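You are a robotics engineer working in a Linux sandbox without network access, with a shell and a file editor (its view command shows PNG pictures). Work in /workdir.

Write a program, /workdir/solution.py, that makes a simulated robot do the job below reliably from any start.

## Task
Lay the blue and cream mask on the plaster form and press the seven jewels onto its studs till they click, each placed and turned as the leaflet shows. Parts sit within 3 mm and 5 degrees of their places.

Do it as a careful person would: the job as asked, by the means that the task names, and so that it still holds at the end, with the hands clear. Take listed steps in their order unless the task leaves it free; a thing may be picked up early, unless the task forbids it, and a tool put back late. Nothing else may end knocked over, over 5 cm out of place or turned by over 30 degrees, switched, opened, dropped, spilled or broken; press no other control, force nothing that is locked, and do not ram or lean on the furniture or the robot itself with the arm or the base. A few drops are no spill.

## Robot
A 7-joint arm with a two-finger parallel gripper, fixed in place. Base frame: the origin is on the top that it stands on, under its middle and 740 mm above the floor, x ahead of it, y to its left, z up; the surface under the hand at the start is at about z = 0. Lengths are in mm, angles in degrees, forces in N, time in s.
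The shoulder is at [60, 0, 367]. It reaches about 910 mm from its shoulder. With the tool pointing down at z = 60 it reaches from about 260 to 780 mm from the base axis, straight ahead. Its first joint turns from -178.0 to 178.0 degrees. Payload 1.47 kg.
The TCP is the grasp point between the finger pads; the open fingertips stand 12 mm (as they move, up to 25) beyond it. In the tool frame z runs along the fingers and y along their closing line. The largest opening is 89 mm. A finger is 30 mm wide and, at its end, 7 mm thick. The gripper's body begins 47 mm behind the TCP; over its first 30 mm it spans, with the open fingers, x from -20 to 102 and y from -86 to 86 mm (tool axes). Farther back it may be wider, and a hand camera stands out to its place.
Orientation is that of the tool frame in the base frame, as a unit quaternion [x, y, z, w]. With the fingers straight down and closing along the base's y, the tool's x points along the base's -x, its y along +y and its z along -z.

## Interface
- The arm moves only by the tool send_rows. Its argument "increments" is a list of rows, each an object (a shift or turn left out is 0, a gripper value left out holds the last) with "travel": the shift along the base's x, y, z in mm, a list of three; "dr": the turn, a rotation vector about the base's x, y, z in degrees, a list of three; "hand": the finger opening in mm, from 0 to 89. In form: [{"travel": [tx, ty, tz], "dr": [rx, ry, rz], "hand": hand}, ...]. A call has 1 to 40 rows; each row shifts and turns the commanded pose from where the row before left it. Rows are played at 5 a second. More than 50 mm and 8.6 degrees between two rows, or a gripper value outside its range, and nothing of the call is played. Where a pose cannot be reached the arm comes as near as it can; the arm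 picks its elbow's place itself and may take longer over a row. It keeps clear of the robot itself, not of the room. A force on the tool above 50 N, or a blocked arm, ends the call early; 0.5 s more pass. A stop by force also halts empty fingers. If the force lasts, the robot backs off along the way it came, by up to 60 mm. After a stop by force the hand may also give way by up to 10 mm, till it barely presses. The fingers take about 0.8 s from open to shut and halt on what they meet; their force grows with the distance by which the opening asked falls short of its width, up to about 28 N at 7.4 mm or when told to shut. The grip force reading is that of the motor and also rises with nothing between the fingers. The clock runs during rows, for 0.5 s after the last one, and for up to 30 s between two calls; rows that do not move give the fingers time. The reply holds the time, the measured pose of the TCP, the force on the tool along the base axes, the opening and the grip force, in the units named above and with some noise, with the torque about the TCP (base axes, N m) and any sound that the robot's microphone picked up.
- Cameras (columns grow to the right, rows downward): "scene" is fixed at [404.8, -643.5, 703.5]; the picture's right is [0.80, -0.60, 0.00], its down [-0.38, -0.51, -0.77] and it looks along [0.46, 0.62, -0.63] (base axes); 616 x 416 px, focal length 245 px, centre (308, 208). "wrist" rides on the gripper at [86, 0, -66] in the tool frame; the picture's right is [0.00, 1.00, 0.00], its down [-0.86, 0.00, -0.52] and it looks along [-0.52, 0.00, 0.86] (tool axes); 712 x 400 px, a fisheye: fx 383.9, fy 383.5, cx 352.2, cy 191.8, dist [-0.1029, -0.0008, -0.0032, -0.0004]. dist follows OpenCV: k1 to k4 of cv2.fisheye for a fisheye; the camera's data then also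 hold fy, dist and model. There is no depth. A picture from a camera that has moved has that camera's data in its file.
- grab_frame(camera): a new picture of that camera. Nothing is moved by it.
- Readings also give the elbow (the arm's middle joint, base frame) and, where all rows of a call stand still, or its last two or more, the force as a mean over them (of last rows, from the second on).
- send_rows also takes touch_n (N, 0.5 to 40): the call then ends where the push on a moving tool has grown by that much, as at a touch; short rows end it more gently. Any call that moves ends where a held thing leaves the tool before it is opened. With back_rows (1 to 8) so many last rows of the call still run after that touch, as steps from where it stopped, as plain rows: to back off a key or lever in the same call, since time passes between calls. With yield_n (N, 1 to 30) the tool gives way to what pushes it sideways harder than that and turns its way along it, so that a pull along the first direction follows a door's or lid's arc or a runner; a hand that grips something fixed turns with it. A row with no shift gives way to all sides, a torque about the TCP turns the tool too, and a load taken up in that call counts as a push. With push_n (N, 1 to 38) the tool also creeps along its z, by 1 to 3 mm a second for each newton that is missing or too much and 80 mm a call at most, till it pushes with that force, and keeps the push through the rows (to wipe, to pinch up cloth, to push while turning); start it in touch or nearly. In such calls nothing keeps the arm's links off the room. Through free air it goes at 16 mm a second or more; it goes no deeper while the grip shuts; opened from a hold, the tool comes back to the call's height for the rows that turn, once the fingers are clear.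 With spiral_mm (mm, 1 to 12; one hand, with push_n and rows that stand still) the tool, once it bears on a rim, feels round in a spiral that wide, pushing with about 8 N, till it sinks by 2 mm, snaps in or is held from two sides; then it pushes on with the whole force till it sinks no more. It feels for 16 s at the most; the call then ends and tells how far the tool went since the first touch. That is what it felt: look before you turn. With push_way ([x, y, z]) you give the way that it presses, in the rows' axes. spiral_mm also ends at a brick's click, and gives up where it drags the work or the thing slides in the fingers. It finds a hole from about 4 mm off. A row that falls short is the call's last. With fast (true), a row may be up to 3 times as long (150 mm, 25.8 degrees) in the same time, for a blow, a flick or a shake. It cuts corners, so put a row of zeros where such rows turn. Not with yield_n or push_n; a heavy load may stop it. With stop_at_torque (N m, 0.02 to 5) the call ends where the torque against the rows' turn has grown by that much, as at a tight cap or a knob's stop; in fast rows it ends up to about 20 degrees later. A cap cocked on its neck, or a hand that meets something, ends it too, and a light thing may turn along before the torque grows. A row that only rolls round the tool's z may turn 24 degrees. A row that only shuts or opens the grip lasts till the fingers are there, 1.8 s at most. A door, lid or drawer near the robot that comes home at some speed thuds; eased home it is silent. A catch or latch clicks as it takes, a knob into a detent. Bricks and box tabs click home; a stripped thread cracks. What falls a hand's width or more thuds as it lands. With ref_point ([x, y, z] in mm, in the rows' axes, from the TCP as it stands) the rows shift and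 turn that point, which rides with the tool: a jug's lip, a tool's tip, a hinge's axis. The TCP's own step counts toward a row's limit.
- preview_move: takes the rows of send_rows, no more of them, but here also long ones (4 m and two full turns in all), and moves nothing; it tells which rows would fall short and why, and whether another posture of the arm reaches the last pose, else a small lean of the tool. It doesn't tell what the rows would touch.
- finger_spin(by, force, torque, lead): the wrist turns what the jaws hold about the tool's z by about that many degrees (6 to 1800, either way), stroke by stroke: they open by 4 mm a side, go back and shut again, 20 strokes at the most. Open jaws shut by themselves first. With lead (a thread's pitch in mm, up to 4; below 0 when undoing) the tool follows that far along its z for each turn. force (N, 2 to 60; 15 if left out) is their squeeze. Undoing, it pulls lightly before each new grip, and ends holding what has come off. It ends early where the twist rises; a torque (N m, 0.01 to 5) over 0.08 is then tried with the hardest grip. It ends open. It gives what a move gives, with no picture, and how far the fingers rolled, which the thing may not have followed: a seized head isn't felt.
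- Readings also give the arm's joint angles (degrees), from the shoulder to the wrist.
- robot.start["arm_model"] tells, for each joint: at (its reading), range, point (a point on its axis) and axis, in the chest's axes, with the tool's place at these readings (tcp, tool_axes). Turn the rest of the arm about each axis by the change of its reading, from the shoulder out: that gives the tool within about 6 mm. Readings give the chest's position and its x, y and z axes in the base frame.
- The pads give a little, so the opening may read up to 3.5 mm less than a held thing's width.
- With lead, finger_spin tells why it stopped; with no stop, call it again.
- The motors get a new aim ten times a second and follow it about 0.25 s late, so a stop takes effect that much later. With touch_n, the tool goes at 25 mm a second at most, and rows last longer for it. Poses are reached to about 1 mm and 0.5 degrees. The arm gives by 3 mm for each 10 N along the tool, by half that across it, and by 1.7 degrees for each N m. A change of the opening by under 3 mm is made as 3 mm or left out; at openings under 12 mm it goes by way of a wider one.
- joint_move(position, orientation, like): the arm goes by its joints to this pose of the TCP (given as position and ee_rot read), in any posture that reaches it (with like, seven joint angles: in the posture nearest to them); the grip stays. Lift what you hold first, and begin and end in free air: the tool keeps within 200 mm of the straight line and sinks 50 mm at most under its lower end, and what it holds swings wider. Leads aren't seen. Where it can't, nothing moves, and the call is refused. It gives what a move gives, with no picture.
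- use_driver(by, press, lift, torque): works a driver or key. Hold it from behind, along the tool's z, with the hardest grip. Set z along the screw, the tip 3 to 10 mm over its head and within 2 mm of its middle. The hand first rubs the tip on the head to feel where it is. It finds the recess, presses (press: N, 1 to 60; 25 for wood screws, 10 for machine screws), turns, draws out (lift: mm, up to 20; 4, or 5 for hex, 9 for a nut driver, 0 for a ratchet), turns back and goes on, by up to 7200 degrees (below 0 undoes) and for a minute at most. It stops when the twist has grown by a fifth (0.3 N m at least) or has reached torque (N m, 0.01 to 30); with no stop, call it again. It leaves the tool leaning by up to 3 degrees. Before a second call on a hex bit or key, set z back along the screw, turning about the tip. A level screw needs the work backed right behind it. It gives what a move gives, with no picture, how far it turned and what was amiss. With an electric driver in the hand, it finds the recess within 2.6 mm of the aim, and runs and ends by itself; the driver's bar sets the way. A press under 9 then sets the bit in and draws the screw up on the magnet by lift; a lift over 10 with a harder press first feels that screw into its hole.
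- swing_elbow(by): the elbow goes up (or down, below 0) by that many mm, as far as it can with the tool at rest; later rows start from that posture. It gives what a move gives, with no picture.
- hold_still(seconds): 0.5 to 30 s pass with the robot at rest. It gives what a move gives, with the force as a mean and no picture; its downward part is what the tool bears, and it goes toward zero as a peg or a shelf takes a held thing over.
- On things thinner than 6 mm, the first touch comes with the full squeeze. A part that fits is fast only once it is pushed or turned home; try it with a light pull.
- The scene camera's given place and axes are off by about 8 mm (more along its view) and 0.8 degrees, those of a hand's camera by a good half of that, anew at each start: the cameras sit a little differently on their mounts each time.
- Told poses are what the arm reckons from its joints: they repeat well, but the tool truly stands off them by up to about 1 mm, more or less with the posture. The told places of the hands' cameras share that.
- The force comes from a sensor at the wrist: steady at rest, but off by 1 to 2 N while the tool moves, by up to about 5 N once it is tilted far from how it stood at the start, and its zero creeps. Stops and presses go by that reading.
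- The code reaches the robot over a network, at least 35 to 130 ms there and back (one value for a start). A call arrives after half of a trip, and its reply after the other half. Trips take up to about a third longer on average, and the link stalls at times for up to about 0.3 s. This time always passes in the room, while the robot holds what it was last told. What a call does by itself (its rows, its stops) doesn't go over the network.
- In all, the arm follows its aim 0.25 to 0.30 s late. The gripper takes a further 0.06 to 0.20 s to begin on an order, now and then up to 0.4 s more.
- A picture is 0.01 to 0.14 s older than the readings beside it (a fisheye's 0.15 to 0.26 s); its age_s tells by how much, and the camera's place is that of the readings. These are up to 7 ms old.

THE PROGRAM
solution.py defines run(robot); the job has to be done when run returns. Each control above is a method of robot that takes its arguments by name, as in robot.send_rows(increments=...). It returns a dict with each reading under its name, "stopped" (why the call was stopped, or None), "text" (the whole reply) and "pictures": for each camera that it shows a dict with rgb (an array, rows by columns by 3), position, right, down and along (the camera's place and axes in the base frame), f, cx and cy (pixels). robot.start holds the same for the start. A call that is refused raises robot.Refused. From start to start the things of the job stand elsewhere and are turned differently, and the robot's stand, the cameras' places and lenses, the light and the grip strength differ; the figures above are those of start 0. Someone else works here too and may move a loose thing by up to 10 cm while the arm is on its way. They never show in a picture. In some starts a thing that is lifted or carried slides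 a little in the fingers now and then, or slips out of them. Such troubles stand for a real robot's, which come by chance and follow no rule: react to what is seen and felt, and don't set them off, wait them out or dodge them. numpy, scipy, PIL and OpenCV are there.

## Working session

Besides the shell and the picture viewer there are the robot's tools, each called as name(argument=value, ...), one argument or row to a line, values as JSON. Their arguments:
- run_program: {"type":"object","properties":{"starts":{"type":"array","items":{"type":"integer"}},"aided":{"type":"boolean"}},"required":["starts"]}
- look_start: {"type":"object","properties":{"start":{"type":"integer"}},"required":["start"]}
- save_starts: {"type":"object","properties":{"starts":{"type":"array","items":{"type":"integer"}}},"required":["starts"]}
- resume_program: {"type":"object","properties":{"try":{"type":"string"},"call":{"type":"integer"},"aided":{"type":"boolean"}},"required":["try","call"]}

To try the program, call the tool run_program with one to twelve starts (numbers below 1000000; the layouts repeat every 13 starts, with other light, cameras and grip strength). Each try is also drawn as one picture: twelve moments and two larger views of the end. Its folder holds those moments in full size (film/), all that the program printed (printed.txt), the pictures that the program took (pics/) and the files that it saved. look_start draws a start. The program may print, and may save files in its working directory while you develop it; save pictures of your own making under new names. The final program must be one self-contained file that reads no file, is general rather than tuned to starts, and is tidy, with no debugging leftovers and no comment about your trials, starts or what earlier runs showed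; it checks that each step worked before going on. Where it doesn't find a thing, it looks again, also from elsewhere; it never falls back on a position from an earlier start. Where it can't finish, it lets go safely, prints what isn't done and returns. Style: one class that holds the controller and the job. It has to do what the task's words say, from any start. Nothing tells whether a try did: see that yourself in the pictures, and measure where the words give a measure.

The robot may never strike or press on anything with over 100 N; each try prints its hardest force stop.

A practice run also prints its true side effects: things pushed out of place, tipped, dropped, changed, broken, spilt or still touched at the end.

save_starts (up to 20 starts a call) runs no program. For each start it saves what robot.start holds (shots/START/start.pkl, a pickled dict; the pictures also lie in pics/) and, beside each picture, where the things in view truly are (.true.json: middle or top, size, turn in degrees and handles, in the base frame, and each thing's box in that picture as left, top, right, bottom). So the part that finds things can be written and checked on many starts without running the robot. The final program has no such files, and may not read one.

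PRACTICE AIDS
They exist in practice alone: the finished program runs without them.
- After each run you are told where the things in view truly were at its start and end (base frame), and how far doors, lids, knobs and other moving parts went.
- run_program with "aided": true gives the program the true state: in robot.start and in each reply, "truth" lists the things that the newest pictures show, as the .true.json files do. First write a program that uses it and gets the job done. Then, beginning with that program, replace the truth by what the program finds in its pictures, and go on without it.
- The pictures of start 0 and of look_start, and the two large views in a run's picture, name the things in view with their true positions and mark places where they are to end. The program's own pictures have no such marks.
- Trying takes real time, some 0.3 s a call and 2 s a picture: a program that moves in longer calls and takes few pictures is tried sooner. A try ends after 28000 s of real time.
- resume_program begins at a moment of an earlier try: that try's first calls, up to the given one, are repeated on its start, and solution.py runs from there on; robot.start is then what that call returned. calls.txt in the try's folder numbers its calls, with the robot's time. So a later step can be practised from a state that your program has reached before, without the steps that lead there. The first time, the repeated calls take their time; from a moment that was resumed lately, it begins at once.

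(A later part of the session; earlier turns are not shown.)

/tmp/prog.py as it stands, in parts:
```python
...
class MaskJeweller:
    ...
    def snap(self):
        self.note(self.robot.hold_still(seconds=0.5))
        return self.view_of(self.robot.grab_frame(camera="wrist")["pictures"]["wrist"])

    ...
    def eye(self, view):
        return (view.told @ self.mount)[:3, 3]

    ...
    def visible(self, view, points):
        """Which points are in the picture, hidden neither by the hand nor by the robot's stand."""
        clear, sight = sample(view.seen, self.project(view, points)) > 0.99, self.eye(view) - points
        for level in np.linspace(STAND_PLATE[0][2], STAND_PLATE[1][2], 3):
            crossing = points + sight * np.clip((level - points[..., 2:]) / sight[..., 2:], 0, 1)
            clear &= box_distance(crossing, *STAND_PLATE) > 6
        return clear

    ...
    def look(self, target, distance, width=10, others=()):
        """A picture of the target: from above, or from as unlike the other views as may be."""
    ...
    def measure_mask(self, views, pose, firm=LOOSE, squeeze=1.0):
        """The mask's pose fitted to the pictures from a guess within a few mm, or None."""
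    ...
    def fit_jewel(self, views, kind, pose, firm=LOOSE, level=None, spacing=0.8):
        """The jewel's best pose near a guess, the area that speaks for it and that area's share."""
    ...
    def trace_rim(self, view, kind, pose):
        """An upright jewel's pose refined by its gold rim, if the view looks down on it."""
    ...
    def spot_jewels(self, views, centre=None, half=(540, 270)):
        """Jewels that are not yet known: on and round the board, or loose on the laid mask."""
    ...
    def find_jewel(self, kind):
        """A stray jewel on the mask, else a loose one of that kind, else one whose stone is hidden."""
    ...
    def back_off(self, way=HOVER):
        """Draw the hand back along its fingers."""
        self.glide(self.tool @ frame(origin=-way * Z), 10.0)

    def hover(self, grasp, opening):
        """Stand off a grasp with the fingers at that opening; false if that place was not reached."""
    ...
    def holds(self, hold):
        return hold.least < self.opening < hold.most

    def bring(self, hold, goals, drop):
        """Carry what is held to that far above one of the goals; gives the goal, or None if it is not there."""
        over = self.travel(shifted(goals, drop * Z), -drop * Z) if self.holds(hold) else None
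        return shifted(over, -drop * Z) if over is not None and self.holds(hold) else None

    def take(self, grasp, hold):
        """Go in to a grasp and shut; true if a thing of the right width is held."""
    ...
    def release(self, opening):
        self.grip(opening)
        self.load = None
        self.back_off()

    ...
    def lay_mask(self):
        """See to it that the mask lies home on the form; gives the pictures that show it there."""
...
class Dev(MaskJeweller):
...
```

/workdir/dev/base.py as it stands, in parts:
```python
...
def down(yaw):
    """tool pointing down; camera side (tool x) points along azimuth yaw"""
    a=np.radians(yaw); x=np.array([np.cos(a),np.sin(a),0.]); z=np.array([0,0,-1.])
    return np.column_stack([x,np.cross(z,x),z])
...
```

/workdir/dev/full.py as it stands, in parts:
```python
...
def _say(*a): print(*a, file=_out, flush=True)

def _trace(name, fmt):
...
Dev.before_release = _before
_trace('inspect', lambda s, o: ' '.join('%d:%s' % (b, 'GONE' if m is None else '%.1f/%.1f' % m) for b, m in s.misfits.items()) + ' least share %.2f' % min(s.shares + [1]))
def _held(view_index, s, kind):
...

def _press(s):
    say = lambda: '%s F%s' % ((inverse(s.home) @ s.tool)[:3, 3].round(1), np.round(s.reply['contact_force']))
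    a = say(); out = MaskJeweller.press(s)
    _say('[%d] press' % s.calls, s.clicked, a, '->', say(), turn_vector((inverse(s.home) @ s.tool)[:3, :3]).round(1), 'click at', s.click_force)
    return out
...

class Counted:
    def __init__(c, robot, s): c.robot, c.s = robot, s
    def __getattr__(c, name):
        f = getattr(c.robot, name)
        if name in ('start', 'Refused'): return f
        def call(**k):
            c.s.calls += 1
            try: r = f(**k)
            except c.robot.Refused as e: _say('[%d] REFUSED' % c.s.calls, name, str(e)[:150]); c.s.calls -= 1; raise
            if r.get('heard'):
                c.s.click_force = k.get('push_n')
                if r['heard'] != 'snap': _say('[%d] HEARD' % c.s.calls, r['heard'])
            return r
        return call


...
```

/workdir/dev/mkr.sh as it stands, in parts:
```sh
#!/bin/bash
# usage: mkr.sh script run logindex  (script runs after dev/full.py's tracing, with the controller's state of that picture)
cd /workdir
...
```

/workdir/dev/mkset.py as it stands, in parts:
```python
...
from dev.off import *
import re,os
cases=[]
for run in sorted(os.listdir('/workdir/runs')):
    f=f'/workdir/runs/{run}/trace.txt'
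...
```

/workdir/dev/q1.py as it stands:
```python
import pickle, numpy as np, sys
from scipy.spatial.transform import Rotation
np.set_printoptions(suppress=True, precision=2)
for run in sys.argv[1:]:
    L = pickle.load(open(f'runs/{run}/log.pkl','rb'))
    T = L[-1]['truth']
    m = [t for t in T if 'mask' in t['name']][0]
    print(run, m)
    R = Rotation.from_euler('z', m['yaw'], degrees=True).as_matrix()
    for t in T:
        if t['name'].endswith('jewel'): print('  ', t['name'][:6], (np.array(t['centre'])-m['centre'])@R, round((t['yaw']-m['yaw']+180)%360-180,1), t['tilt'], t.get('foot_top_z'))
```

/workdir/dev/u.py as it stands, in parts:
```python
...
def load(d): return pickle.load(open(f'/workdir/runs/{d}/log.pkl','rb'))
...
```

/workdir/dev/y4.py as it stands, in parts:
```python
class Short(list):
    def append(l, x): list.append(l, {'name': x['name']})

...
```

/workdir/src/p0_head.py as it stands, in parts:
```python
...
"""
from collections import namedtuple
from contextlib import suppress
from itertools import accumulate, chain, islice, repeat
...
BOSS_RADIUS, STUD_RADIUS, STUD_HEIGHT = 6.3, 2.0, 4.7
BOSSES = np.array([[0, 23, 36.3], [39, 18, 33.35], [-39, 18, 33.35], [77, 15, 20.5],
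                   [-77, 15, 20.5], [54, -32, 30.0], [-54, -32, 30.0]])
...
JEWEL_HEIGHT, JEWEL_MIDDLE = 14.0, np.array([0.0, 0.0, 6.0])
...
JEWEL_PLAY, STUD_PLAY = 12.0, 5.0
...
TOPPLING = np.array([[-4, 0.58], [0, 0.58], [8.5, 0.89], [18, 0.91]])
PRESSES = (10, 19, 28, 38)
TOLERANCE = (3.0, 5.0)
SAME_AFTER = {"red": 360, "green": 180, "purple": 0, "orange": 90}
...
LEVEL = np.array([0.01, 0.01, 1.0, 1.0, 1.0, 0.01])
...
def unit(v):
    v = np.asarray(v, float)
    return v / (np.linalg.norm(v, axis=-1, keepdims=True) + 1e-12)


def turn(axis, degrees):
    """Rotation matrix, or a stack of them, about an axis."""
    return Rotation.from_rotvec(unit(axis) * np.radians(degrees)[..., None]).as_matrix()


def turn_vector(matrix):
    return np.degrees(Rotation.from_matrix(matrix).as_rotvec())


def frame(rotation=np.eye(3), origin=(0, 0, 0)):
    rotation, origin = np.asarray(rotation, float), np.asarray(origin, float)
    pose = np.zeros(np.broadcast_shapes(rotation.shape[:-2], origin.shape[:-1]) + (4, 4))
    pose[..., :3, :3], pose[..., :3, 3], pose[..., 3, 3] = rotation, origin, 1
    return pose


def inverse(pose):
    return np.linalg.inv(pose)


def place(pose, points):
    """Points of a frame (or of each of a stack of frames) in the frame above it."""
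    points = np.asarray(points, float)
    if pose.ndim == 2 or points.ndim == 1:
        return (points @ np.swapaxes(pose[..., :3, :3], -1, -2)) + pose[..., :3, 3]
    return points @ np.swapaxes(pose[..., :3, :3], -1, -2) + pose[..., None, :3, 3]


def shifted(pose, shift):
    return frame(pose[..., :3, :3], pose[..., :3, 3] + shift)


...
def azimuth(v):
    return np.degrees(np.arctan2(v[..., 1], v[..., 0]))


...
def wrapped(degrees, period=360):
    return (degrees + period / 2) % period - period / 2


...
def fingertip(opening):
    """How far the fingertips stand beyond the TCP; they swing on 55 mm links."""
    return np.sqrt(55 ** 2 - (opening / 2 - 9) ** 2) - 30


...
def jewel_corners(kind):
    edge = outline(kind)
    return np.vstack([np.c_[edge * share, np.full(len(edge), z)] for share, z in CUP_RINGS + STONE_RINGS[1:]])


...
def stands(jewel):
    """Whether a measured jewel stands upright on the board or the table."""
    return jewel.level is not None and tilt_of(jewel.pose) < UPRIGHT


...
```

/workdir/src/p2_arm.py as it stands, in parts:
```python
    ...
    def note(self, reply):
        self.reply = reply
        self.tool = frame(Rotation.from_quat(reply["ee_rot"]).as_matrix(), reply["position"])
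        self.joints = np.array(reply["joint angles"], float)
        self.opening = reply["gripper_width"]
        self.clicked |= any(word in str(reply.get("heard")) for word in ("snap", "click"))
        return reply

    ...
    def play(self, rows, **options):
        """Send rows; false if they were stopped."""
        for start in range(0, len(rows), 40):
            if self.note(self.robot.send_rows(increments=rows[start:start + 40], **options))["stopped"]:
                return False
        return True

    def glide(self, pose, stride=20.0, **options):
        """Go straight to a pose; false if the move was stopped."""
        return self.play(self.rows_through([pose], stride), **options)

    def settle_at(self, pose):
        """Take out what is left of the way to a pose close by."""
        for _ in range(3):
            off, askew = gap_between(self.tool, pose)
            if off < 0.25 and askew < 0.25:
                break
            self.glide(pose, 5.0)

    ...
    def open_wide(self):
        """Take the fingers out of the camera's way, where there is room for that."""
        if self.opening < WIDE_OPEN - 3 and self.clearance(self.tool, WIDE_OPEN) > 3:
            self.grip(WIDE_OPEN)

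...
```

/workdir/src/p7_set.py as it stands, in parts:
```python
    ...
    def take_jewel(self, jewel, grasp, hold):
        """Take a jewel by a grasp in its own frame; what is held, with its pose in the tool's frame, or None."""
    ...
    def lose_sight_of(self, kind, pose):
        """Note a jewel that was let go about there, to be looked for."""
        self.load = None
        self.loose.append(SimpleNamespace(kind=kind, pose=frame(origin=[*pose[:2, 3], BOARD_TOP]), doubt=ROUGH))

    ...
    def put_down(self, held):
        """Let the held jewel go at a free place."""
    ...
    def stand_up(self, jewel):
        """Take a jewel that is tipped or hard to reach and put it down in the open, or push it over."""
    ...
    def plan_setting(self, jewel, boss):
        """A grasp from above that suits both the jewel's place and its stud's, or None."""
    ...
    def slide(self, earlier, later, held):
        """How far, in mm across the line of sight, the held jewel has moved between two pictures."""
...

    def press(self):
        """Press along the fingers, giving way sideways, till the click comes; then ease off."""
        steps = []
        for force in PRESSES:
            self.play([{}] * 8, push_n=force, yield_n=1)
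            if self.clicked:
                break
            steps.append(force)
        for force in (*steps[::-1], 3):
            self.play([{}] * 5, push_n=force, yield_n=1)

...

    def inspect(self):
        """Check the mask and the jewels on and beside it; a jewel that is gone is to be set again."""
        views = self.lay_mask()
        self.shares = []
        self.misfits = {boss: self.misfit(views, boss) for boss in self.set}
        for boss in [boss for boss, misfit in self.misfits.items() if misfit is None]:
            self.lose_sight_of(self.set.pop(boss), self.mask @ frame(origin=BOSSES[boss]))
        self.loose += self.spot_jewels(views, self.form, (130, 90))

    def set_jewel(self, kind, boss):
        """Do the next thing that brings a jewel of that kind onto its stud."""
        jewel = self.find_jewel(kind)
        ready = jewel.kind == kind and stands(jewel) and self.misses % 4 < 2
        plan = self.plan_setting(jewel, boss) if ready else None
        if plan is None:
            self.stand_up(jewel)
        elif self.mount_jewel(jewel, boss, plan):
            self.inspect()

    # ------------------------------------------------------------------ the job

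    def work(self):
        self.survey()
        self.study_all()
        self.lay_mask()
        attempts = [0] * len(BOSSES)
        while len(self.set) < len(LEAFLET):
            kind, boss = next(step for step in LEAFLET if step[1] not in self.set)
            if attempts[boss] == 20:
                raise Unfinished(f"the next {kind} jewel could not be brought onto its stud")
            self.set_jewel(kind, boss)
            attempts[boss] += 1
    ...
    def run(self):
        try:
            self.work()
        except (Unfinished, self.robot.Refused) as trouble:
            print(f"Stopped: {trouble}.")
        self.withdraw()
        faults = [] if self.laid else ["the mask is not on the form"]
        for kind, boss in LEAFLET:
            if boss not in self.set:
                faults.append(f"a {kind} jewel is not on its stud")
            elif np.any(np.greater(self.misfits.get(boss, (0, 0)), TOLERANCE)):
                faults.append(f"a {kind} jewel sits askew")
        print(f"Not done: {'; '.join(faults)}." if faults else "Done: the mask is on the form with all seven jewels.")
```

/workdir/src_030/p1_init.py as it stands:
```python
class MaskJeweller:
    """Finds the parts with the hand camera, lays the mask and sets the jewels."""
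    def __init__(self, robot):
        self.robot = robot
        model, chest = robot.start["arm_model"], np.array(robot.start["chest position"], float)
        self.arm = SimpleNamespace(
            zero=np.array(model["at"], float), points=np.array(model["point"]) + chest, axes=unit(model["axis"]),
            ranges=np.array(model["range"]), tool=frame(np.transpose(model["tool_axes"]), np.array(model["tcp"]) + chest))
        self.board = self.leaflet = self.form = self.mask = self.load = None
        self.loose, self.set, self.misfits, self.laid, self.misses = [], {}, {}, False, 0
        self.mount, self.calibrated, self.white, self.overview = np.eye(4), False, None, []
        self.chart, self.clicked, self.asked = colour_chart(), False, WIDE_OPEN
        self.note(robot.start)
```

```bash
cd /workdir; for r in 023_start8 030_start0 030_start1; do echo $r; grep -E "press|HEARD|slide" runs/$r/trace.txt | cut -c1-150; done; grep -h "press" runs/018_start3/printed.txt | cut -c1-150; dev/py - <<'E'
import pickle, numpy as np
for run in ['018_start3','023_start8','030_start0','030_start1']:
    L = pickle.load(open(f'runs/{run}/log.pkl','rb'))
    print(run, [k for k in L[0]], len(L))
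E
```

```text
023_start8
[147|40] slide 0.4 [ 5.4  0.9 20.9] y-104 t0 > [ 5.3  1.2 20.9] y-104 t1
[154] press True [-0.4 -0.5 -2. ] F[ 1. -0.  1.] -> [-0.7 -0.7 -0.8] F[0. 0. 7.] [ 0.2 -0.   0.1] click at 19
[223|51] slide 0.0 [ 1.4 -0.3 22.2] y-179 t0 > [ 0.8 -0.1 22.1] y180 t0
[232] press True [ 0.4 -0.9 -2.5] F[ 0. -0.  1.] -> [ 0.1 -0.7 -1.1] F[ 0. -1.  4.] [-0.1 -0.1  0.1] click at 19
[327|67] slide 0.3 [-0.4  0.5 22.6] y-1 t0 > [-0.6 -0.5 23.4] y-0 t0
[338] press True [ 0.2 -0.  -2.3] F[ 0. -0.  1.] -> [ 0.4 -0.1 -0.9] F[ 0. -1.  4.] [0.4 0.1 0. ] click at 28
[373|73] slide 0.3 [ 3.4 -0.2 19.6] y40 t0 > [ 2.8  0.3 19.4] y40 t0
[384] press True [ 0.4 -0.6 -2.3] F[ 0. -0.  1.] -> [ 0.2 -0.2  0.6] F[1. 0. 4.] [ 0.3  0.3 -0.1] click at 28
[449|84] slide 0.3 [-1.9 -0.2 19.8] y156 t0 > [-2.5  0.  19.8] y157 t0
[460] press True [ 0.5 -0.  -2. ] F[0. 0. 1.] -> [0.2 0.2 0.8] F[2. 0. 4.] [ 0.2 -0.1  0.3] click at 28
[497|90] slide 1.3 [-3.  -0.  20.7] y-90 t0 > [-3.5 -0.  20.7] y-90 t0
[553|100] slide 0.3 [-2.2  0.  20.6] y-90 t0 > [-2.  -0.6 20.1] y-90 t1
[564] press True [-0.3 -0.1 -1.1] F[ 0. -1.  1.] -> [-0.7 -0.4  2.5] F[ 2. -0.  4.] [-0.2 -0.1 -0.1] click at 28
[713|125] slide 0.5 [-3.6  0.2 21.1] y-180 t0 > [-3.1 -0.2 20.5] y180 t0
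[724] press True [ 0.6  0.7 -1.4] F[ 1. -0.  2.] -> [0.6 1.2 2. ] F[-1. -1.  6.] [-0.3 -0.1  0.1] click at 28
030_start0
[176|45] slide 1.6 [ 5.1 -0.2 21.1] y-89 t0 > [ 3.4 -0.8 21.7] y-82 t3
[225|55] slide 0.3 [ 5.5  1.1 20.4] y-105 t0 > [ 4.3  1.2 20.5] y-105 t0
[239] press False [ 0.4 -0.1 -1.3] F[-0.  0.  2.] -> [-0.3 -0.   2.9] F[0. 0. 4.] [0.2 0.6 0.1] click at None
[288|65] slide 0.0 [ 4.9  1.5 21.1] y-105 t0 > [ 5.4  1.9 20.9] y-105 t1
[300] HEARD pop
[301] press True [ 0.2  0.3 -1.5] F[-0. -0.  1.] -> [-0.5  0.4  3.6] F[-1. -0.  6.] [ 0.3 -0.7  0.1] click at 10
[333|71] slide 1.0 [-0.3  0.4 22.3] y180 t0 > [ 0.   0.3 22.4] y180 t0
[344] press True [-0.9  0.  -1.7] F[ 0. -0.  2.] -> [-1.4  0.4 -0.6] F[-1. -0.  6.] [-0.4  0.4  0. ] click at 28
[376|77] slide 2.3 [ 0.4 -0.1 22.1] y0 t0 > [ 1.8 -0.1 22.6] y-1 t0
[422|87] slide 0.7 [-0.5 -0.2 23.4] y0 t0 > [ 0.1  0.2 23. ] y0 t0
[433] press True [-0.2 -0.  -1.1] F[-0. -0.  2.] -> [-0.7  0.2  0.5] F[-0. -1.  5.] [-0.3 -0.1 -0. ] click at 28
[465|93] slide 0.3 [ 2.4  0.1 20.6] y-73 t0 > [ 2.1 -0.2 20.3] y-78 t0
[476] press True [-0.7  0.1 -1.9] F[-1. -0.  2.] -> [-1.3 -0.1  1.7] F[-1. -1.  4.] [-0.6  0.3  0.2] click at 28
[508|99] slide 1.0 [-2.9 -0.  20.7] y-47 t0 > [-2.9 -0.1 20.7] y-48 t0
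[520] HEARD pop
[521] press True [-0.3  0.5 -3.5] F[-1. -0.  2.] -> [-0.9 -1.   2.5] F[-0.  1.  4.] [-0.  -0.2 -1. ] click at 10
[553|105] slide 0.0 [ 3.5 -0.2 21.2] y90 t0 > [ 3.1  0.4 21.5] y89 t1
[564] press True [ 0.4  0.1 -1. ] F[-1. -0.  2.] -> [-0.   0.1  2.7] F[-1. -0.  5.] [-0.   0.5  0.1] click at 28
[596|111] slide 0.3 [ 1.4  0.5 20.1] y90 t0 > [ 1.6 -0.  20.5] y90 t0
[605] press True [ 0.4 -0.4 -1.3] F[-1. -0.  2.] -> [ 0.5 -0.3  0. ] F[-0. -1.  6.] [ 0.1  0.6 -0.1] click at 19
030_start1
[188|49] slide 0.3 [ 3.9  0.7 20.5] y-104 t0 > [ 4.2  0.5 21.1] y-104 t5
[197] press True [ 0.3  0.  -1.7] F[0. 1. 0.] -> [ 0.3 -0.4 -0. ] F[ 2. -0.  3.] [-0.  0. -0.] click at 19
[254] HEARD thud
[281|65] slide 0.0 [ 0.7  0.2 22.4] y179 t0 > [ 0.   0.1 22.9] y179 t5
[292] press True [ 0.2 -0.4 -1.4] F[0. 0. 0.] -> [ 0.3 -0.7 -0.1] F[ 1. -0.  3.] [-0.1  0.  -0.2] click at 28
[324|71] slide 1.7 [-0.8 -0.1 22.9] y-1 t0 > [ 1.  -0.6 23. ] y1 t4
[373|81] slide 0.0 [-0.6 -0.6 22.3] y-0 t0 > [-0.  -0.2 23. ] y-1 t5
[384] press True [-0.2  0.4 -1.3] F[0. 0. 0.] -> [4.8 0.4 3.8] F[ 0. -0.  6.] [0.2 0.4 0.3] click at 28
[416|87] slide 0.0 [ 3.8 -0.3 21. ] y-79 t0 > [ 4.1 -0.4 21. ] y-80 t5
[425] press True [-0.2 -0.5 -2.2] F[0. 0. 0.] -> [ 0.4 -0.7 -0.7] F[2. 0. 3.] [-0.9 -0.1 -0. ] click at 19
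[457|93] slide 0.6 [ 3.2 -0.1 21. ] y147 t0 > [ 3.2  0.2 21. ] y147 t5
[466] press True [-0.9 -1.1 -1.9] F[0. 2. 2.] -> [-5.1 -1.7  7.4] F[ 1. -1.  5.] [0.5 0.1 0.1] click at 19
[498|99] slide 0.6 [ 2.1 -0.1 20.8] y-90 t0 > [ 2.7 -0.4 20.9] y-90 t5
[509] press True [ 0.4 -0.2 -0.5] F[0. 0. 0.] -> [ 0.3 -0.6  2.5] F[0. 1. 4.] [0.1 0.6 0.3] click at 28
[541|105] slide 0.9 [ 3.3 -0.6 20.9] y90 t0 > [ 3.6 -0.4 21.2] y90 t5
[552] press True [ 0.1 -1.7  0.1] F[-1.  1.  3.] -> [ 0.6 -5.3  5.8] F[1. 0. 4.] [-0.1  0.3 -0. ] click at 28
[180] press True [ 0.1 -0.7 -2.1] F[-1.  1.  0.] -> [-0.2 -1.2 -0.6] F[-1.  0.  5.] [-0.2  0.4  0.2] click at 19
[221] press True [-0.2 -0.2 -3.3] F[-0.  0.  0.] -> [-0.1 -0.5 -1.8] F[0. 1. 5.] [ 0.7 -0.3  0. ] click at 28
[260] press True [ 0.2 -0.8 -1.8] F[-0.  0.  0.] -> [-5.5 -0.7  3.5] F[-1.  1.  6.] [-0.   0.1 -0.2] click at 19
[301] press True [-0.6 -0.1 -1.5] F[-1.  1.  0.] -> [-1.2  0.1  2.7] F[-1.  0.  5.] [ 0.2 -0.   0.1] click at 28
[342] press True [-1.2 -0.5  0.4] F[-1.  2.  2.] -> [-4.5 -0.3  7.6] F[-1.  1.  5.] [ 0.7  0.7 -0.4] click at 28
[383] press True [ 0.5  0.2 -4.6] F[-1.  0. -0.] -> [ 1.7 -1.   2.2] F[-0. -1.  4.] [-0.4  0.7  0.2] click at 28
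[422] press True [ 0.2 -1.5  0.4] F[-2.  2.  3.] -> [-0.2 -5.6  6.2] F[ 0. -0.  3.] [0.2 0.4 0.3] click at 19
018_start3 ['name', 'pic', 'tool', 'opening', 'truth', 't', 'joints', 'state'] 76
023_start8 ['name', 'pic', 'tool', 'opening', 'truth', 't', 'joints', 'state'] 128
030_start0 ['name', 'pic', 'tool', 'opening', 'truth', 't', 'joints', 'state'] 114
030_start1 ['name', 'pic', 'tool', 'opening', 'truth', 't', 'joints', 'state'] 108
```

```bash
cd /workdir
cat > dev/e7.py <<'E'
from dev.sub import *
sub('src/p0_head.py', 'PRESSES = (10, 19, 28, 38)\n', 'PRESSES, PROUD = (10, 19, 28, 38), 1.2\n')
sub('src/p0_head.py', 'from collections import namedtuple\n', 'import re\nfrom collections import namedtuple\n')
sub('src/p2_arm.py', '''        self.clicked |= any(word in str(reply.get("heard")) for word in ("snap", "click"))
''', '''        for sound in re.findall("snap|click|pop", str(reply.get("heard"))):
            self.clicked = sound != "pop"
''')
cut('src/p7_set.py', '    def press(self):', '    def inspect(self):', '''    def press(self, home, forces):
        """Come down to a tool pose, press till the click comes and ease off; gives how far short it ends."""
        start, self.clicked, steps = home @ frame(origin=-(STUD_HEIGHT + 2.5) * Z), False, []
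        self.glide(start, 3.0)
        self.settle_at(start)
        self.glide(home @ frame(origin=2 * Z), 1.0, touch_n=5)
        for force in forces:
            self.play([{}] * 8, push_n=force, yield_n=1)
            steps.append(force)
            if self.clicked:
                break
        for force in (*steps[-2::-1], 3):
            self.play([{}] * 5, push_n=force, yield_n=1)
        return -(inverse(home) @ self.tool)[2, 3]

    def seat(self, boss):
        return self.mask @ frame(origin=BOSSES[boss])

    def mount_jewel(self, held, boss, grasp):
        """Carry a jewel to its stud and leave it there; else put it down. True if it is on the stud."""
        taken = self.snap()
        self.glide(shifted(self.tool, 25 * Z), 6.0)
        if self.bring(held.hold, self.seat(boss) @ grasp, 14) is not None:
            view = self.snap()
            mask = self.measure_mask([view], self.mask, 20 * LEVEL)
            if (mask is not None and self.slide(taken, view, held) < 1.2
                    and self.press(mask @ frame(origin=BOSSES[boss]) @ grasp, PRESSES[:1]) < STUD_HEIGHT - PROUD):
                self.set[boss] = held.kind
                self.release(held.hold.width + STUD_PLAY)
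                return True
        if self.holds(held.hold):
            self.back_off(25)
            self.put_down(held)
        else:
            self.lose_sight_of(held.kind, self.tool @ held.pose)
        return False

    def seen_on_stud(self, view, boss, seat):
        """The pose of the jewel that sits about at a seat; None if it is not there."""
        seen = self.fit_jewel([view], self.set[boss], seat, np.array([0.1, 0.1, 10, 10, 10, 0.02]))
        self.shares.append(seen.share)
        return self.trace_rim(view, seen.kind, seen.pose) if seen.share > 0.17 else None

    def misfit(self, boss, seat, seen):
        """How far, in mm and degrees, a jewel sits from its seat."""
        off = inverse(seat) @ seen
        return np.linalg.norm(off[:3, 3]), azimuth(off[:3, 0]) * bool(SAME_AFTER[self.set[boss]])

    def true_up(self, boss, grasp, hold):
        """Turn a jewel that is still loose on its stud till it lies as in the leaflet; gives its pose or None."""
        hold = hold._replace(wide=hold.width + STUD_PLAY)
        for turns_left in (3, 2, 1, 0):
            self.open_wide()
            view = self.look(self.seat(boss)[:3, 3], 150)
            mask = None if view is None else self.measure_mask([view], self.mask, 20 * LEVEL)
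            seat = None if mask is None else mask @ frame(origin=BOSSES[boss] + PROUD * Z)
            seen = None if seat is None else self.seen_on_stud(view, boss, seat)
            if seen is None:
                return None
            askew = self.misfit(boss, seat, seen)[1]
            self.askew = askew
            if abs(askew) < 2 or not turns_left:
                return seat
            tool = seat @ frame(turn(Z, askew)) @ grasp
            if self.hover(tool, hold.wide) and self.take(tool, hold):
                self.glide(seat @ frame(turn(Z, -askew)) @ inverse(seat) @ self.tool)
                self.release(hold.wide)

    def fasten(self, boss, grasp, hold):
        """Click a jewel home with the shut fingers on its stone; if it does not click, it counts as a stray."""
        seat = self.true_up(boss, grasp, hold)
        if seat is not None:
            home = seat @ frame(grasp[:3, :3], (JEWEL_HEIGHT - PROUD + fingertip(0)) * Z)
            if self.hover(home, 0.0):
                self.press(home, PRESSES)
                self.back_off()
        if not self.clicked:
            del self.set[boss]

''')
cut('src/p7_set.py', '    def inspect(self):', '    # ------------------------------------------------------------------ the job', '''    def inspect(self):
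        """Check the mask and the jewels on and beside it; a jewel that is gone is to be set again."""
        views, self.misfits = self.lay_mask(), {}
        self.shares = []
        for boss, kind in list(self.set.items()):
            seat = self.seat(boss)
            view = max(views, key=lambda view: unit(place(inverse(seat), self.eye(view)))[2]
                       + self.visible(view, place(seat, jewel_corners(kind))).mean())
            seen = self.seen_on_stud(view, boss, seat)
            if seen is None:
                self.lose_sight_of(self.set.pop(boss), seat)
            else:
                self.misfits[boss] = self.misfit(boss, seat, seen)
        self.loose += self.spot_jewels(views, self.form, (130, 90))

    def set_jewel(self, kind, boss):
        """Do the next thing that brings a jewel of that kind onto its stud."""
        jewel = self.find_jewel(kind)
        ready = jewel.kind == kind and stands(jewel) and self.misses % 4 < 2
        plan = self.plan_setting(jewel, boss) if ready else None
        if plan is None:
            self.stand_up(jewel)
            return
        held = self.take_jewel(jewel, plan.grasp, plan.hold)
        if held is not None:
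            grasp = inverse(held.pose @ plan.spin)
            if self.mount_jewel(held, boss, grasp) and not self.clicked:
                self.fasten(boss, grasp, held.hold)
            self.inspect()

''')
sub('src/p7_set.py', 'np.greater(self.misfits.get(boss, (0, 0)), TOLERANCE)', 'np.abs(self.misfits.get(boss, (0, 0))) > TOLERANCE')
sub('src/p1_init.py', 'self.note(robot.start)', 'self.shares = []\n        self.note(robot.start)')
cut('dev/full.py', 'def _press(s):', 'class Counted', '''def _press(s, home, forces):
    s.marks = []; s.home = home
    out = MaskJeweller.press(s, home, forces)
    _say('[%d] press' % s.calls, 'top' if len(forces) > 1 else 'seat', s.clicked, ' '.join(s.marks), '->', (inverse(home) @ s.tool)[:3, 3].round(1), turn_vector((inverse(home) @ s.tool)[:3, :3]).round(1))
    s.home = None
    return out
Dev.press = _press
def _sits(s, boss):
    m = [t for t in s.things if 'mask' in t['name']]
    T = [t for t in s.things if t['name'].endswith('jewel') and np.linalg.norm(t['centre'] - s.seat(boss)[:3, 3]) < 14]
    if not m or not T: return '?'
    return '{%d t%d z%d}' % (wrapped(T[0]['yaw'] - m[0]['yaw'], SAME_AFTER[T[0]['name'].split()[0]] or 1), T[0]['tilt'], T[0]['foot_top_z'][0])
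_trace('misfit', lambda s, o, b, *a: '%d: %.1f/%.1f %s' % (b, *o, _sits(s, b)) if b == list(s.set)[-1] else None)
_trace('true_up', lambda s, o, *a: 'NONE' if o is None else None)

''')
sub('dev/full.py', '''            if r.get('heard'):
''', '''            if getattr(c.s, 'home', None) is not None and name == 'send_rows' and ('push_n' in k or 'touch_n' in k):
                c.s.marks.append('%s:%.1f%s' % (k.get('push_n', 't'), place(inverse(c.s.home), r['position'])[2], '!' if r.get('heard') else ''))
            if r.get('heard'):
''')
sub('dev/full.py', "'GONE' if m is None else '%.1f/%.1f' % m", "'%.1f/%.1f' % m")
E
dev/py dev/e7.py && dev/mk.sh full && echo built
```

```text
built
```

run_program(
  starts=[0,5,2],
  aided=true,
)

```text
start 0: the program ran to its end; ended at 1030 s after 634 calls; force stops 0; side effects: none; picture: runs/037_start0/film.png
truly, at the start (base frame, mm): plaster face form middle [249.0, 519.0, 37.0], turned -42.0 degrees; blue and cream mask middle [334.0, 765.0, 32.0], turned 98.0 degrees; red teardrop jewel middle [449.0, 264.0, 7.0], turned -135.0 degrees; green pointed jewel middle [267.0, 299.0, 16.0], turned -166.0 degrees; green pointed jewel middle [231.0, 206.0, 16.0], turned -24.0 degrees; purple round jewel middle [307.0, 315.0, 16.0], turned 1.0 degrees; purple round jewel middle [405.0, 496.0, 16.0], turned -14.0 degrees; orange square jewel middle [167.0, 315.0, 16.0], turned -175.0 degrees; orange square jewel middle [322.0, 149.0, 16.0], turned 106.0 degrees; jewel project board middle [295.0, 540.0, 5.0], turned -90.0 degrees
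truly, at the end (base frame, mm): plaster face form middle [248.0, 519.0, 37.0], turned -42.0 degrees; blue and cream mask middle [249.0, 521.0, 46.0], turned -42.0 degrees; red teardrop jewel middle [267.0, 541.0, 67.0], turned -43.0 degrees; green pointed jewel middle [290.0, 509.0, 64.0], turned -43.0 degrees; green pointed jewel middle [232.0, 560.0, 64.0], turned 140.0 degrees; purple round jewel middle [202.0, 583.0, 51.0], turned 92.0 degrees; purple round jewel middle [317.0, 481.0, 51.0], turned 67.0 degrees; orange square jewel middle [268.0, 461.0, 61.0], turned 138.0 degrees; orange square jewel middle [188.0, 533.0, 61.0], turned 139.0 degrees; jewel project board middle [295.0, 540.0, 5.0], turned -90.0 degrees; jewel leaflet middle [571.0, 543.0, 133.0], turned -94.0 degrees
Done: the mask is on the form with all seven jewels.

start 5: the program ran to its end; ended at 1129 s after 699 calls; force stops 0; side effects: none; picture: runs/037_start5/film.png
truly, at the start (base frame, mm): plaster face form middle [302.0, 231.0, 37.0], turned -77.0 degrees; blue and cream mask middle [14.0, 276.0, 32.0], turned 6.0 degrees; red teardrop jewel middle [666.0, 295.0, 13.0], turned 111.0 degrees; green pointed jewel middle [187.0, 185.0, 16.0], turned 144.0 degrees; green pointed jewel middle [435.0, 159.0, 13.0], turned 59.0 degrees; purple round jewel middle [554.0, 258.0, 16.0], turned -50.0 degrees; purple round jewel middle [402.0, 288.0, 16.0], turned 36.0 degrees; orange square jewel middle [506.0, 350.0, 16.0], turned -145.0 degrees; orange square jewel middle [589.0, 361.0, 16.0], turned -106.0 degrees
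truly, at the end (base frame, mm): plaster face form middle [302.0, 231.0, 37.0], turned -77.0 degrees; blue and cream mask middle [304.0, 232.0, 46.0], turned -77.0 degrees; red teardrop jewel middle [330.0, 238.0, 67.0], turned -78.0 degrees; green pointed jewel middle [331.0, 198.0, 64.0], turned -77.0 degrees; green pointed jewel middle [313.0, 274.0, 64.0], turned 104.0 degrees; purple round jewel middle [336.0, 160.0, 51.0], turned 22.0 degrees; purple round jewel middle [301.0, 310.0, 51.0], turned 93.0 degrees; orange square jewel middle [285.0, 172.0, 61.0], turned -167.0 degrees; orange square jewel middle [260.0, 277.0, 61.0], turned -166.0 degrees; jewel project board middle [260.0, 295.0, 5.0], turned 0.0 degrees; jewel leaflet middle [269.0, 581.0, 133.0], turned 0.0 degrees
Done: the mask is on the form with all seven jewels.

start 2: the program ran to its end; ended at 1309 s after 816 calls; force stops 0; side effects: none; picture: runs/037_start2/film.png
truly, at the start (base frame, mm): plaster face form middle [418.0, 174.0, 37.0], turned -147.0 degrees; blue and cream mask middle [120.0, 260.0, 32.0], turned 8.0 degrees; red teardrop jewel middle [653.0, 366.0, 16.0], turned -45.0 degrees; green pointed jewel middle [773.0, 270.0, 13.0], turned 18.0 degrees; green pointed jewel middle [568.0, 217.0, 16.0], turned -37.0 degrees; purple round jewel middle [697.0, 190.0, 16.0], turned -170.0 degrees; purple round jewel middle [582.0, 352.0, 16.0], turned -124.0 degrees; orange square jewel middle [731.0, 326.0, 16.0], turned 174.0 degrees; orange square jewel middle [633.0, 458.0, 8.0], turned 99.0 degrees
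truly, at the end (base frame, mm): plaster face form middle [419.0, 178.0, 37.0], turned -145.0 degrees; blue and cream mask middle [420.0, 176.0, 46.0], turned -145.0 degrees; red teardrop jewel middle [435.0, 155.0, 67.0], turned -145.0 degrees; green pointed jewel middle [462.0, 184.0, 64.0], turned 35.0 degrees; green pointed jewel middle [398.0, 139.0, 64.0], turned 35.0 degrees; purple round jewel middle [491.0, 208.0, 51.0], turned -138.0 degrees; purple round jewel middle [365.0, 120.0, 51.0], turned -112.0 degrees; orange square jewel middle [357.0, 171.0, 61.0], turned 125.0 degrees; orange square jewel middle [446.0, 233.0, 61.0], turned 35.0 degrees; jewel project board middle [366.0, 288.0, 5.0], turned 2.0 degrees; jewel leaflet middle [454.0, 575.0, 133.0], turned 2.0 degrees
Done: the mask is on the form with all seven jewels.
```

```bash
cd /workdir; for r in 037_start0 037_start5 037_start2; do echo $r; grep -E "press|HEARD|misfit|FAILED|NONE|stopped|tow|let go|topple|REFUSED" runs/$r/trace.txt | cut -c1-130 | sed 's/the force on the tool changed.*//'; done
```

```text
037_start0
   let go at tilt, fall, off (81, 5.7, 2.3) [156.1 399.6  26.4] yaw 91.8 tilt 81.3 hand 63
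[183] press seat False t:-6.2 10:-6.2 3:-6.4 -> [-0.3 -0.4 -6.4] [ 0.1  0.2 -0.2]
   let go at tilt, fall, off (1, 0.6, -40.1) [383.9 239.7   9.7] yaw -38.3 tilt 0.5 hand 0
[241] press seat False t:-2.0 10:-1.8 3:-1.9 -> [-0.1 -0.1 -1.9] [-0.3  0.1 -0. ]
[249|56] misfit 0: 0.1/-1.5 {-1 t0 z62}
[265] press top True t:-1.9 10:-1.8 19:-1.6 28:-1.4 38:-0.3! 28:-0.4 19:-0.4 10:-0.5 3:-0.6 -> [-1.4  1.  -0.6] [ 0.3 -0.4 -0. ]
[277|59] misfit 0: 0.6/-2.1 {-1 t0 z60}
[302] press seat False t:-2.2 10:-1.9 3:-2.2 -> [-0.8 -0.  -2.2] [-0.4  0.2  0. ]
[310|63] misfit 1: 0.2/-0.4 {-1 t0 z59}
[322] press top True t:-2.1 10:-1.8 19:-0.5! 10:-0.6 3:-0.9 -> [-0.7 -1.  -0.9] [-0.2  0.1 -0.3]
[334|66] misfit 1: 0.4/-0.4 {-1 t0 z58}
[359] press seat False t:-2.6 10:-2.3 3:-2.5 -> [ 0.8  0.3 -2.5] [-0.1 -0.1 -0.2]
[367|70] misfit 2: 0.4/1.4 {2 t0 z59}
[381] press top True t:-1.9 10:-1.7 19:-1.5 28:-0.3! 19:-0.3 10:-0.4 3:-0.7 -> [ 0.  -1.8 -0.7] [-0.7 -0.1 -0.2]
[393|73] misfit 2: 0.6/1.2 {2 t0 z58}
[420] press seat False t:-2.7 10:-2.4 3:-2.5 -> [-0.6 -0.4 -2.5] [-0.2  0.2 -0.3]
[428|77] misfit 3: 0.4/-0.0 {0 t0 z46}
[444] press top True t:-2.4 10:-2.1 19:-1.7 28:-0.6! 19:-0.7 10:-0.8 3:-1.1 -> [-1.1 -0.8 -1.1] [-0.1 -0.1 -0.2]
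[456|80] misfit 3: 0.6/0.0 {0 t0 z45}
[481] press seat False t:-2.2 10:-2.0 3:-2.1 -> [-1.2 -0.1 -2.1] [-0.  -0.1 -0.1]
[489|84] misfit 4: 0.5/0.0 {0 t0 z46}
[503] press top True t:-1.8 10:-1.5 19:-1.1 28:-0.0! 19:-0.1 10:-0.3 3:-0.3 -> [-0.1 -1.1 -0.3] [0.2 0.2 0.4]
[515|87] misfit 4: 0.5/-0.0 {0 t0 z45}
[540] press seat False t:-1.9 10:-1.8 3:-1.8 -> [ 0.2  0.3 -1.8] [0.4 0.3 0.2]
[548|91] misfit 5: 0.7/-0.1 {0 t0 z55}
[562] press top True t:-1.4 10:-1.3 19:-0.2! 10:-0.3 3:-0.2 -> [-0.9  0.1 -0.2] [-0.4 -0.2  0. ]
[574|94] misfit 5: 1.2/1.1 {1 t0 z54}
[599] press seat False t:-2.3 10:-2.0 3:-2.2 -> [ 0.7 -0.1 -2.2] [-0.2  0.5 -0.1]
[607|98] misfit 6: 0.1/-0.2 {0 t0 z55}
[621] press top True t:-1.7 10:-1.5 19:-1.3 28:-0.0! 19:-0.1 10:-0.2 3:-0.4 -> [-1.7  0.4 -0.4] [ 0.1 -0.1  0.1]
[633|101] misfit 6: 1.4/0.1 {1 t0 z54}
037_start5
[111|33] play stopped: stopped in row 4: 
[114|33] tow_mask True [ 17.  278.7   9.3] yaw 5.9 tilt 0.2
[141|37] tow_mask True [ 31.8 302.9   9.7] yaw 6.8 tilt 0.2
   let go at tilt, fall, off (6, 0.1, -41.0) [179.5 384.5  10.4] yaw 12.8 tilt 6.1 hand 18
[238] press seat False t:-2.0 10:-1.8 3:-1.7 -> [-0.9  0.9 -1.7] [-0.1  0.2  0.1]
[246|54] misfit 0: 0.3/6.0 {6 t0 z62}
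[265|55] misfit 0: 0.5/-1.2 {-1 t0 z62}
[281] press top True t:-1.4 10:-1.2 19:-1.0 28:-0.5 38:0.3! 28:0.2 19:0.2 10:0.1 3:-0.1 -> [-1.   1.3 -0.1] [-0.4 -0.5 -0.1]
[293|58] misfit 0: 0.3/-1.7 {-1 t0 z60}
   let go at tilt, fall, off (0, 0.4, -39.9) [179.  384.8   9.4] yaw -114.9 tilt 0.3 hand 8
[347] press seat False t:-2.0 10:-1.8 3:-1.7 -> [ 0.9 -0.4 -1.7] [ 0.1  0.  -0.1]
[355|67] misfit 1: 0.4/0.1 {-1 t0 z59}
[367] press top True t:-1.3 10:-1.0 19:0.2! 10:-0.1 3:-0.3 -> [-2.2 -2.8 -0.3] [ 0.4 -0.1  0.2]
[379|70] misfit 1: 0.3/0.5 {-1 t0 z58}
   let go at tilt, fall, off (6, 0.8, -39.7) [459.8 203.7  11.3] yaw 27.3 tilt 6.1 hand 26
[436] press seat False t:-1.9 10:-1.7 3:-1.8 -> [ 0.2 -1.1 -1.8] [-0.1  0.3 -0. ]
[444|79] misfit 2: 0.3/0.2 {1 t0 z59}
[456] press top True t:-1.0 10:-0.7 19:0.7! 10:0.6 3:0.3 -> [-0.6 -1.6  0.3] [ 0.3 -0.3 -0.2]
[468|82] misfit 2: 0.4/0.9 {1 t0 z58}
[493] press seat False t:-3.9 10:-1.4 3:-1.7 -> [ 0.7 -0.4 -1.7] [ 0.2 -0.1  0. ]
[501|86] misfit 3: 0.5/0.0 {0 t0 z46}
[513] press top True t:-0.9 10:0.6! 3:0.4 -> [ 0.3 -0.8  0.4] [-0.2 -0.   0.4]
[525|89] misfit 3: 0.5/0.0 {0 t0 z45}
[550] press seat False t:-1.6 10:-1.4 3:-1.5 -> [-0.1 -0.2 -1.5] [ 0.1  0.  -0.2]
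[558|93] misfit 4: 0.4/-0.0 {0 t0 z46}
[569] press top True t:-1.2 10:-0.8 19:0.5! 10:0.4 3:0.1 -> [-0.6 -1.1  0.1] [ 0.  -0.1 -0.1]
[581|96] misfit 4: 0.2/0.0 {0 t0 z45}
[608] press seat False t:-1.5 10:-1.2 3:-1.5 -> [-0.4  0.5 -1.5] [ 0.3  0.5 -0.4]
[616|100] misfit 5: 0.3/0.2 {0 t0 z55}
[627] press top True t:-1.0 10:-0.7 19:0.7! 10:0.7 3:0.6 -> [-0.2  0.4  0.6] [-0.2 -0.3  0.4]
[639|103] misfit 5: 1.5/-0.0 {0 t0 z54}
[664] press seat False t:-1.3 10:-1.1 3:-1.2 -> [-0.   0.1 -1.2] [ 0.   0.1 -0.1]
[672|107] misfit 6: 0.5/0.2 {0 t0 z55}
[686] press top True t:-1.1 10:-0.8 19:-0.6 28:0.6! 19:0.6 10:0.5 3:0.3 -> [-0.4  0.7  0.3] [-0.2 -0.6 -0.3]
[698|110] misfit 6: 1.7/-0.7 {1 t0 z54}
037_start2
[161] press seat False t:-1.2 10:-1.0 3:-0.9 -> [-0.9  0.2 -0.9] [0.3 0.3 0.1]
[169|44] misfit 0: 0.4/2.0 {2 t0 z62}
[188|45] misfit 0: 0.3/0.7 {1 t0 z62}
[202] press top True t:-0.6 10:-0.7 19:-0.5 28:1.2! 19:1.1 10:1.0 3:0.5 -> [0.5 1.4 0.5] [ 0.2 -0.2 -0.2]
[214|48] misfit 0: 0.2/0.9 {1 t0 z60}
[239] press seat False t:-0.9 10:-0.1 3:-0.7 -> [-0.5  0.6 -0.7] [-0.   0.3 -0.1]
[247|52] misfit 1: 0.2/0.2 {0 t0 z59}
[259] press top True t:-0.5 10:0.6 19:4.1! 10:4.0 3:3.7 -> [-4.6  5.6  3.7] [0.  0.1 0. ]
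[271|55] misfit 1: 0.3/0.8 {0 t0 z58}
   let go at tilt, fall, off (7, 0.7, -39.6) [456.7 378.5  11.4] yaw -129.0 tilt 6.9 hand 57
[328] press seat False t:-1.3 10:-1.0 3:-1.2 -> [-0.7 -0.2 -1.2] [-0.1  0.4 -0. ]
[336|64] misfit 2: 0.3/-0.3 {0 t0 z59}
[348] press top True t:-0.8 10:-0.5 19:0.8! 10:0.7 3:0.3 -> [-2.1 -0.2  0.3] [-0.2  0.2 -0.1]
[360|67] misfit 2: 0.4/-1.0 {0 t0 z58}
[385] press seat False t:-1.4 10:3.4 3:2.8 -> [-2.9  4.   2.8] [ 0.1  0.1 -0.1]
[393|71] misfit 3: 0.3/0.0 {0 t0 z46}
[402] press top True t:-0.5 10:4.5 19:6.1! 10:5.9 3:5.6 -> [-5.3  4.1  5.6] [-0.1  0.3  0.1]
[414|74] misfit 3: 0.7/0.0 {0 t0 z45}
[439] press seat False t:-2.0 10:-0.4 3:-0.7 -> [-1.2 -0.6 -0.7] [ 0.1 -0.   0. ]
[447|78] misfit 4: 0.4/-0.0 {0 t0 z46}
[450|78] play stopped: stopped in row 3: the held thing left the tool; the commanded pose is now the measured one
[450|78] travel FAILED [491.5 201.6 123.1] yaw 33.4 tilt 179.8 stopped in row 3: the held thing left the tool; the commanded pose 
[461|81] misfit 3: 0.2/0.0 {0 t0 z45}
   let go at tilt, fall, off (0, 1.1, -60.4) [418.7 356.7  10.2] yaw 15.0 tilt 0.3 hand 0
[529] press seat True t:-3.4 10:0.3! 3:0.1 -> [-0.9  0.2  0.1] [-0.1  0.1 -0.1]
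[543|95] misfit 4: 0.3/-0.0 {0 t0 z45}
   let go at tilt, fall, off (0, -0.1, -41.0) [456.4 377.6   8.9] yaw 44.2 tilt 0.4 hand 8
[600] press seat False t:-0.5 10:-0.3 3:-0.3 -> [-0.3  0.  -0.3] [-0.2 -0.1  0.1]
[608|104] misfit 5: 0.5/-0.6 {0 t0 z55}
[620] press top True t:-0.3 10:-0.0 19:1.1! 10:1.0 3:0.9 -> [-0.2  0.7  0.9] [-0.1  0.1 -0.4]
[632|107] misfit 5: 1.5/0.5 {0 t0 z54}
   let go at tilt, fall, off (74, 0.2, 3.3) [625.1 155.5  16.9] yaw -178.0 tilt 74.0 hand 54
   let go at tilt, fall, off (74, 0.4, 2.9) [624.9 155.8  18.5] yaw -144.3 tilt 74.0 hand 10
   let go at tilt, fall, off (74, -1.1, 2.0) [626.1 156.8  15.6] yaw -178.0 tilt 74.2 hand 14
   let go at tilt, fall, off (74, -1.0, 3.1) [626.6 158.7  15.7] yaw -177.4 tilt 74.3 hand 14
[783] press seat False t:-0.6 10:-0.3 3:-0.4 -> [ 0.2 -0.5 -0.4] [ 0.1 -0.3  0.3]
[791|131] misfit 6: 0.4/-0.8 {0 t0 z55}
[803] press top True t:-0.0 10:-0.2 19:0.1 28:1.3! 19:1.2 10:1.1 3:1.2 -> [-0.1 -0.4  1.2] [ 0.1  0.  -0. ]
[815|134] misfit 6: 1.3/-0.3 {0 t0 z54}
```

```bash
cd /workdir; grep -v straighten runs/037_start0/trace.txt | sed -n 16,28p | cut -c1-170; echo; grep -v straighten runs/037_start2/trace.txt | awk -F'[][|]' '$2>632 || /let go/' | cut -c1-170 | sed -n 4,26p; sed -n 444,451p runs/037_start2/calls.txt; grep -E "identify orange" runs/037_start2/trace.txt | head -3 | cut -c1-170
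```

```text
[128|37] plan_righting red tilt 180 hand 36 pitch -144
[140|38] take True want 20.9 got 20.8
   let go at tilt, fall, off (81, 5.7, 2.3) [156.1 399.6  26.4] yaw 91.8 tilt 81.3 hand 63
[160|42] identify red [136.1 396.2  -1.2] yaw 110.8 tilt 0.2 share 0.82 views 3{red te [134 396   7] y111 t0}
[170|43] take True want 20.9 got 20.8
[176|45] measure_mask moved [ 0.2 -0.2  0.1] [-0.  -0.   0.3] 0.79
[176|45] slide 1.0 [ 2.  -1.7 20.7] y-75 t0 > [ 1.6 -0.9 21.4] y-78 t1
[183] press seat False t:-6.2 10:-6.2 3:-6.4 -> [-0.3 -0.4 -6.4] [ 0.1  0.2 -0.2]
   let go at tilt, fall, off (1, 0.6, -40.1) [383.9 239.7   9.7] yaw -38.3 tilt 0.5 hand 0
[205|49] find_mask [249.3 520.   22.9] yaw -41.8 tilt 0.2{blue a [250 520  46] y-42 t0} 0.90
[205|49] follow_form rel seat [-0.   0.7 -1.1] [ 0.7 -0.1 -0. ]
[205|49] inspect  least share 1.00
[216|52] identify red [382.  237.2   8. ] yaw -41.0 tilt 0.0 share 0.74 views 3{red te [385 240  16] y-42 t0}

[644|108] take True want 16.0 got 16.8
   let go at tilt, fall, off (74, 0.2, 3.3) [625.1 155.5  16.9] yaw -178.0 tilt 74.0 hand 54
[664|112] identify orange [626.  152.3   8.4] yaw -128.0 tilt 65.4 share 0.76 views 3{orange [626 160  10] y89 t65}
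[664|112] plan_righting orange tilt 65 hand 3 pitch -64
[678|113] take True want 19.0 got 16.8
   let go at tilt, fall, off (74, 0.4, 2.9) [624.9 155.8  18.5] yaw -144.3 tilt 74.0 hand 10
[698|117] identify orange [629.  150.5   8.5] yaw -154.6 tilt 88.7 share 0.89 views 3{orange [627 158   8] y-66 t90}
[698|117] plan_righting orange tilt 89 hand 5 pitch 88
[710|118] take True want 16.0 got 16.4
   let go at tilt, fall, off (74, -1.1, 2.0) [626.1 156.8  15.6] yaw -178.0 tilt 74.2 hand 14
[730|122] identify orange [618.7 151.1   8.4] yaw 175.8 tilt 91.7 share 0.86 views 3{orange [620 159   8] y-95 t90}
[730|122] plan_righting orange tilt 92 hand 6 pitch 88
[740|123] take True want 16.0 got 16.8
   let go at tilt, fall, off (74, -1.0, 3.1) [626.6 158.7  15.7] yaw -177.4 tilt 74.3 hand 14
[760|127] identify orange [624.7 139.5   0. ] yaw 9.4 tilt 1.7 share 0.90 views 3{orange [626 140   7] y98 t0}
[770|128] take True want 16.0 got 16.4
[776|130] measure_mask moved [-0.3  0.6  0.1] [-0.1  0.   0. ] 0.84
[776|130] slide 0.0 [ 2.4 -0.2 21.1] y90 t0 > [ 3.  -0.1 21.7] y90 t0
[783] press seat False t:-0.6 10:-0.3 3:-0.4 -> [ 0.2 -0.5 -0.4] [ 0.1 -0.3  0.3]
[791|131] measure_mask moved [-0.6 -0.4  0. ] [-0.1 -0.  -0.3] 0.97
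[791|131] misfit 6: 0.4/-0.8 {0 t0 z55}
[803] press top True t:-0.0 10:-0.2 19:0.1 28:1.3! 19:1.2 10:1.1 3:1.2 -> [-0.1 -0.4  1.2] [ 0.1  0.  -0. ]
[815|134] find_mask [419.  175.3  24.1] yaw -145.1 tilt 0.1{blue a [420 176  46] y-145 t0} 0.92
444 721.9 s hold_still
445 724.3 s send_rows
446 725.4 s hold_still
447 725.4 s grab_frame
448 727.4 s send_rows
449 728.4 s hold_still
450 730.0 s send_rows
451 731.6 s send_rows
[68|23] identify orange [730.7 326.    8.7] yaw -5.9 tilt 1.5 share 0.80 views 3{orange [731 326  16] y174 t0}
[95|32] identify orange [632.  462.2  12.4] yaw 9.2 tilt 134.7 share 0.87 views 3{orange [633 458   8] y99 t137}
[575|100] identify orange [456.4 377.5   8.7] yaw 43.6 tilt 0.9 share 0.87 views 3{orange [457 378  16] y-136 t0}
```

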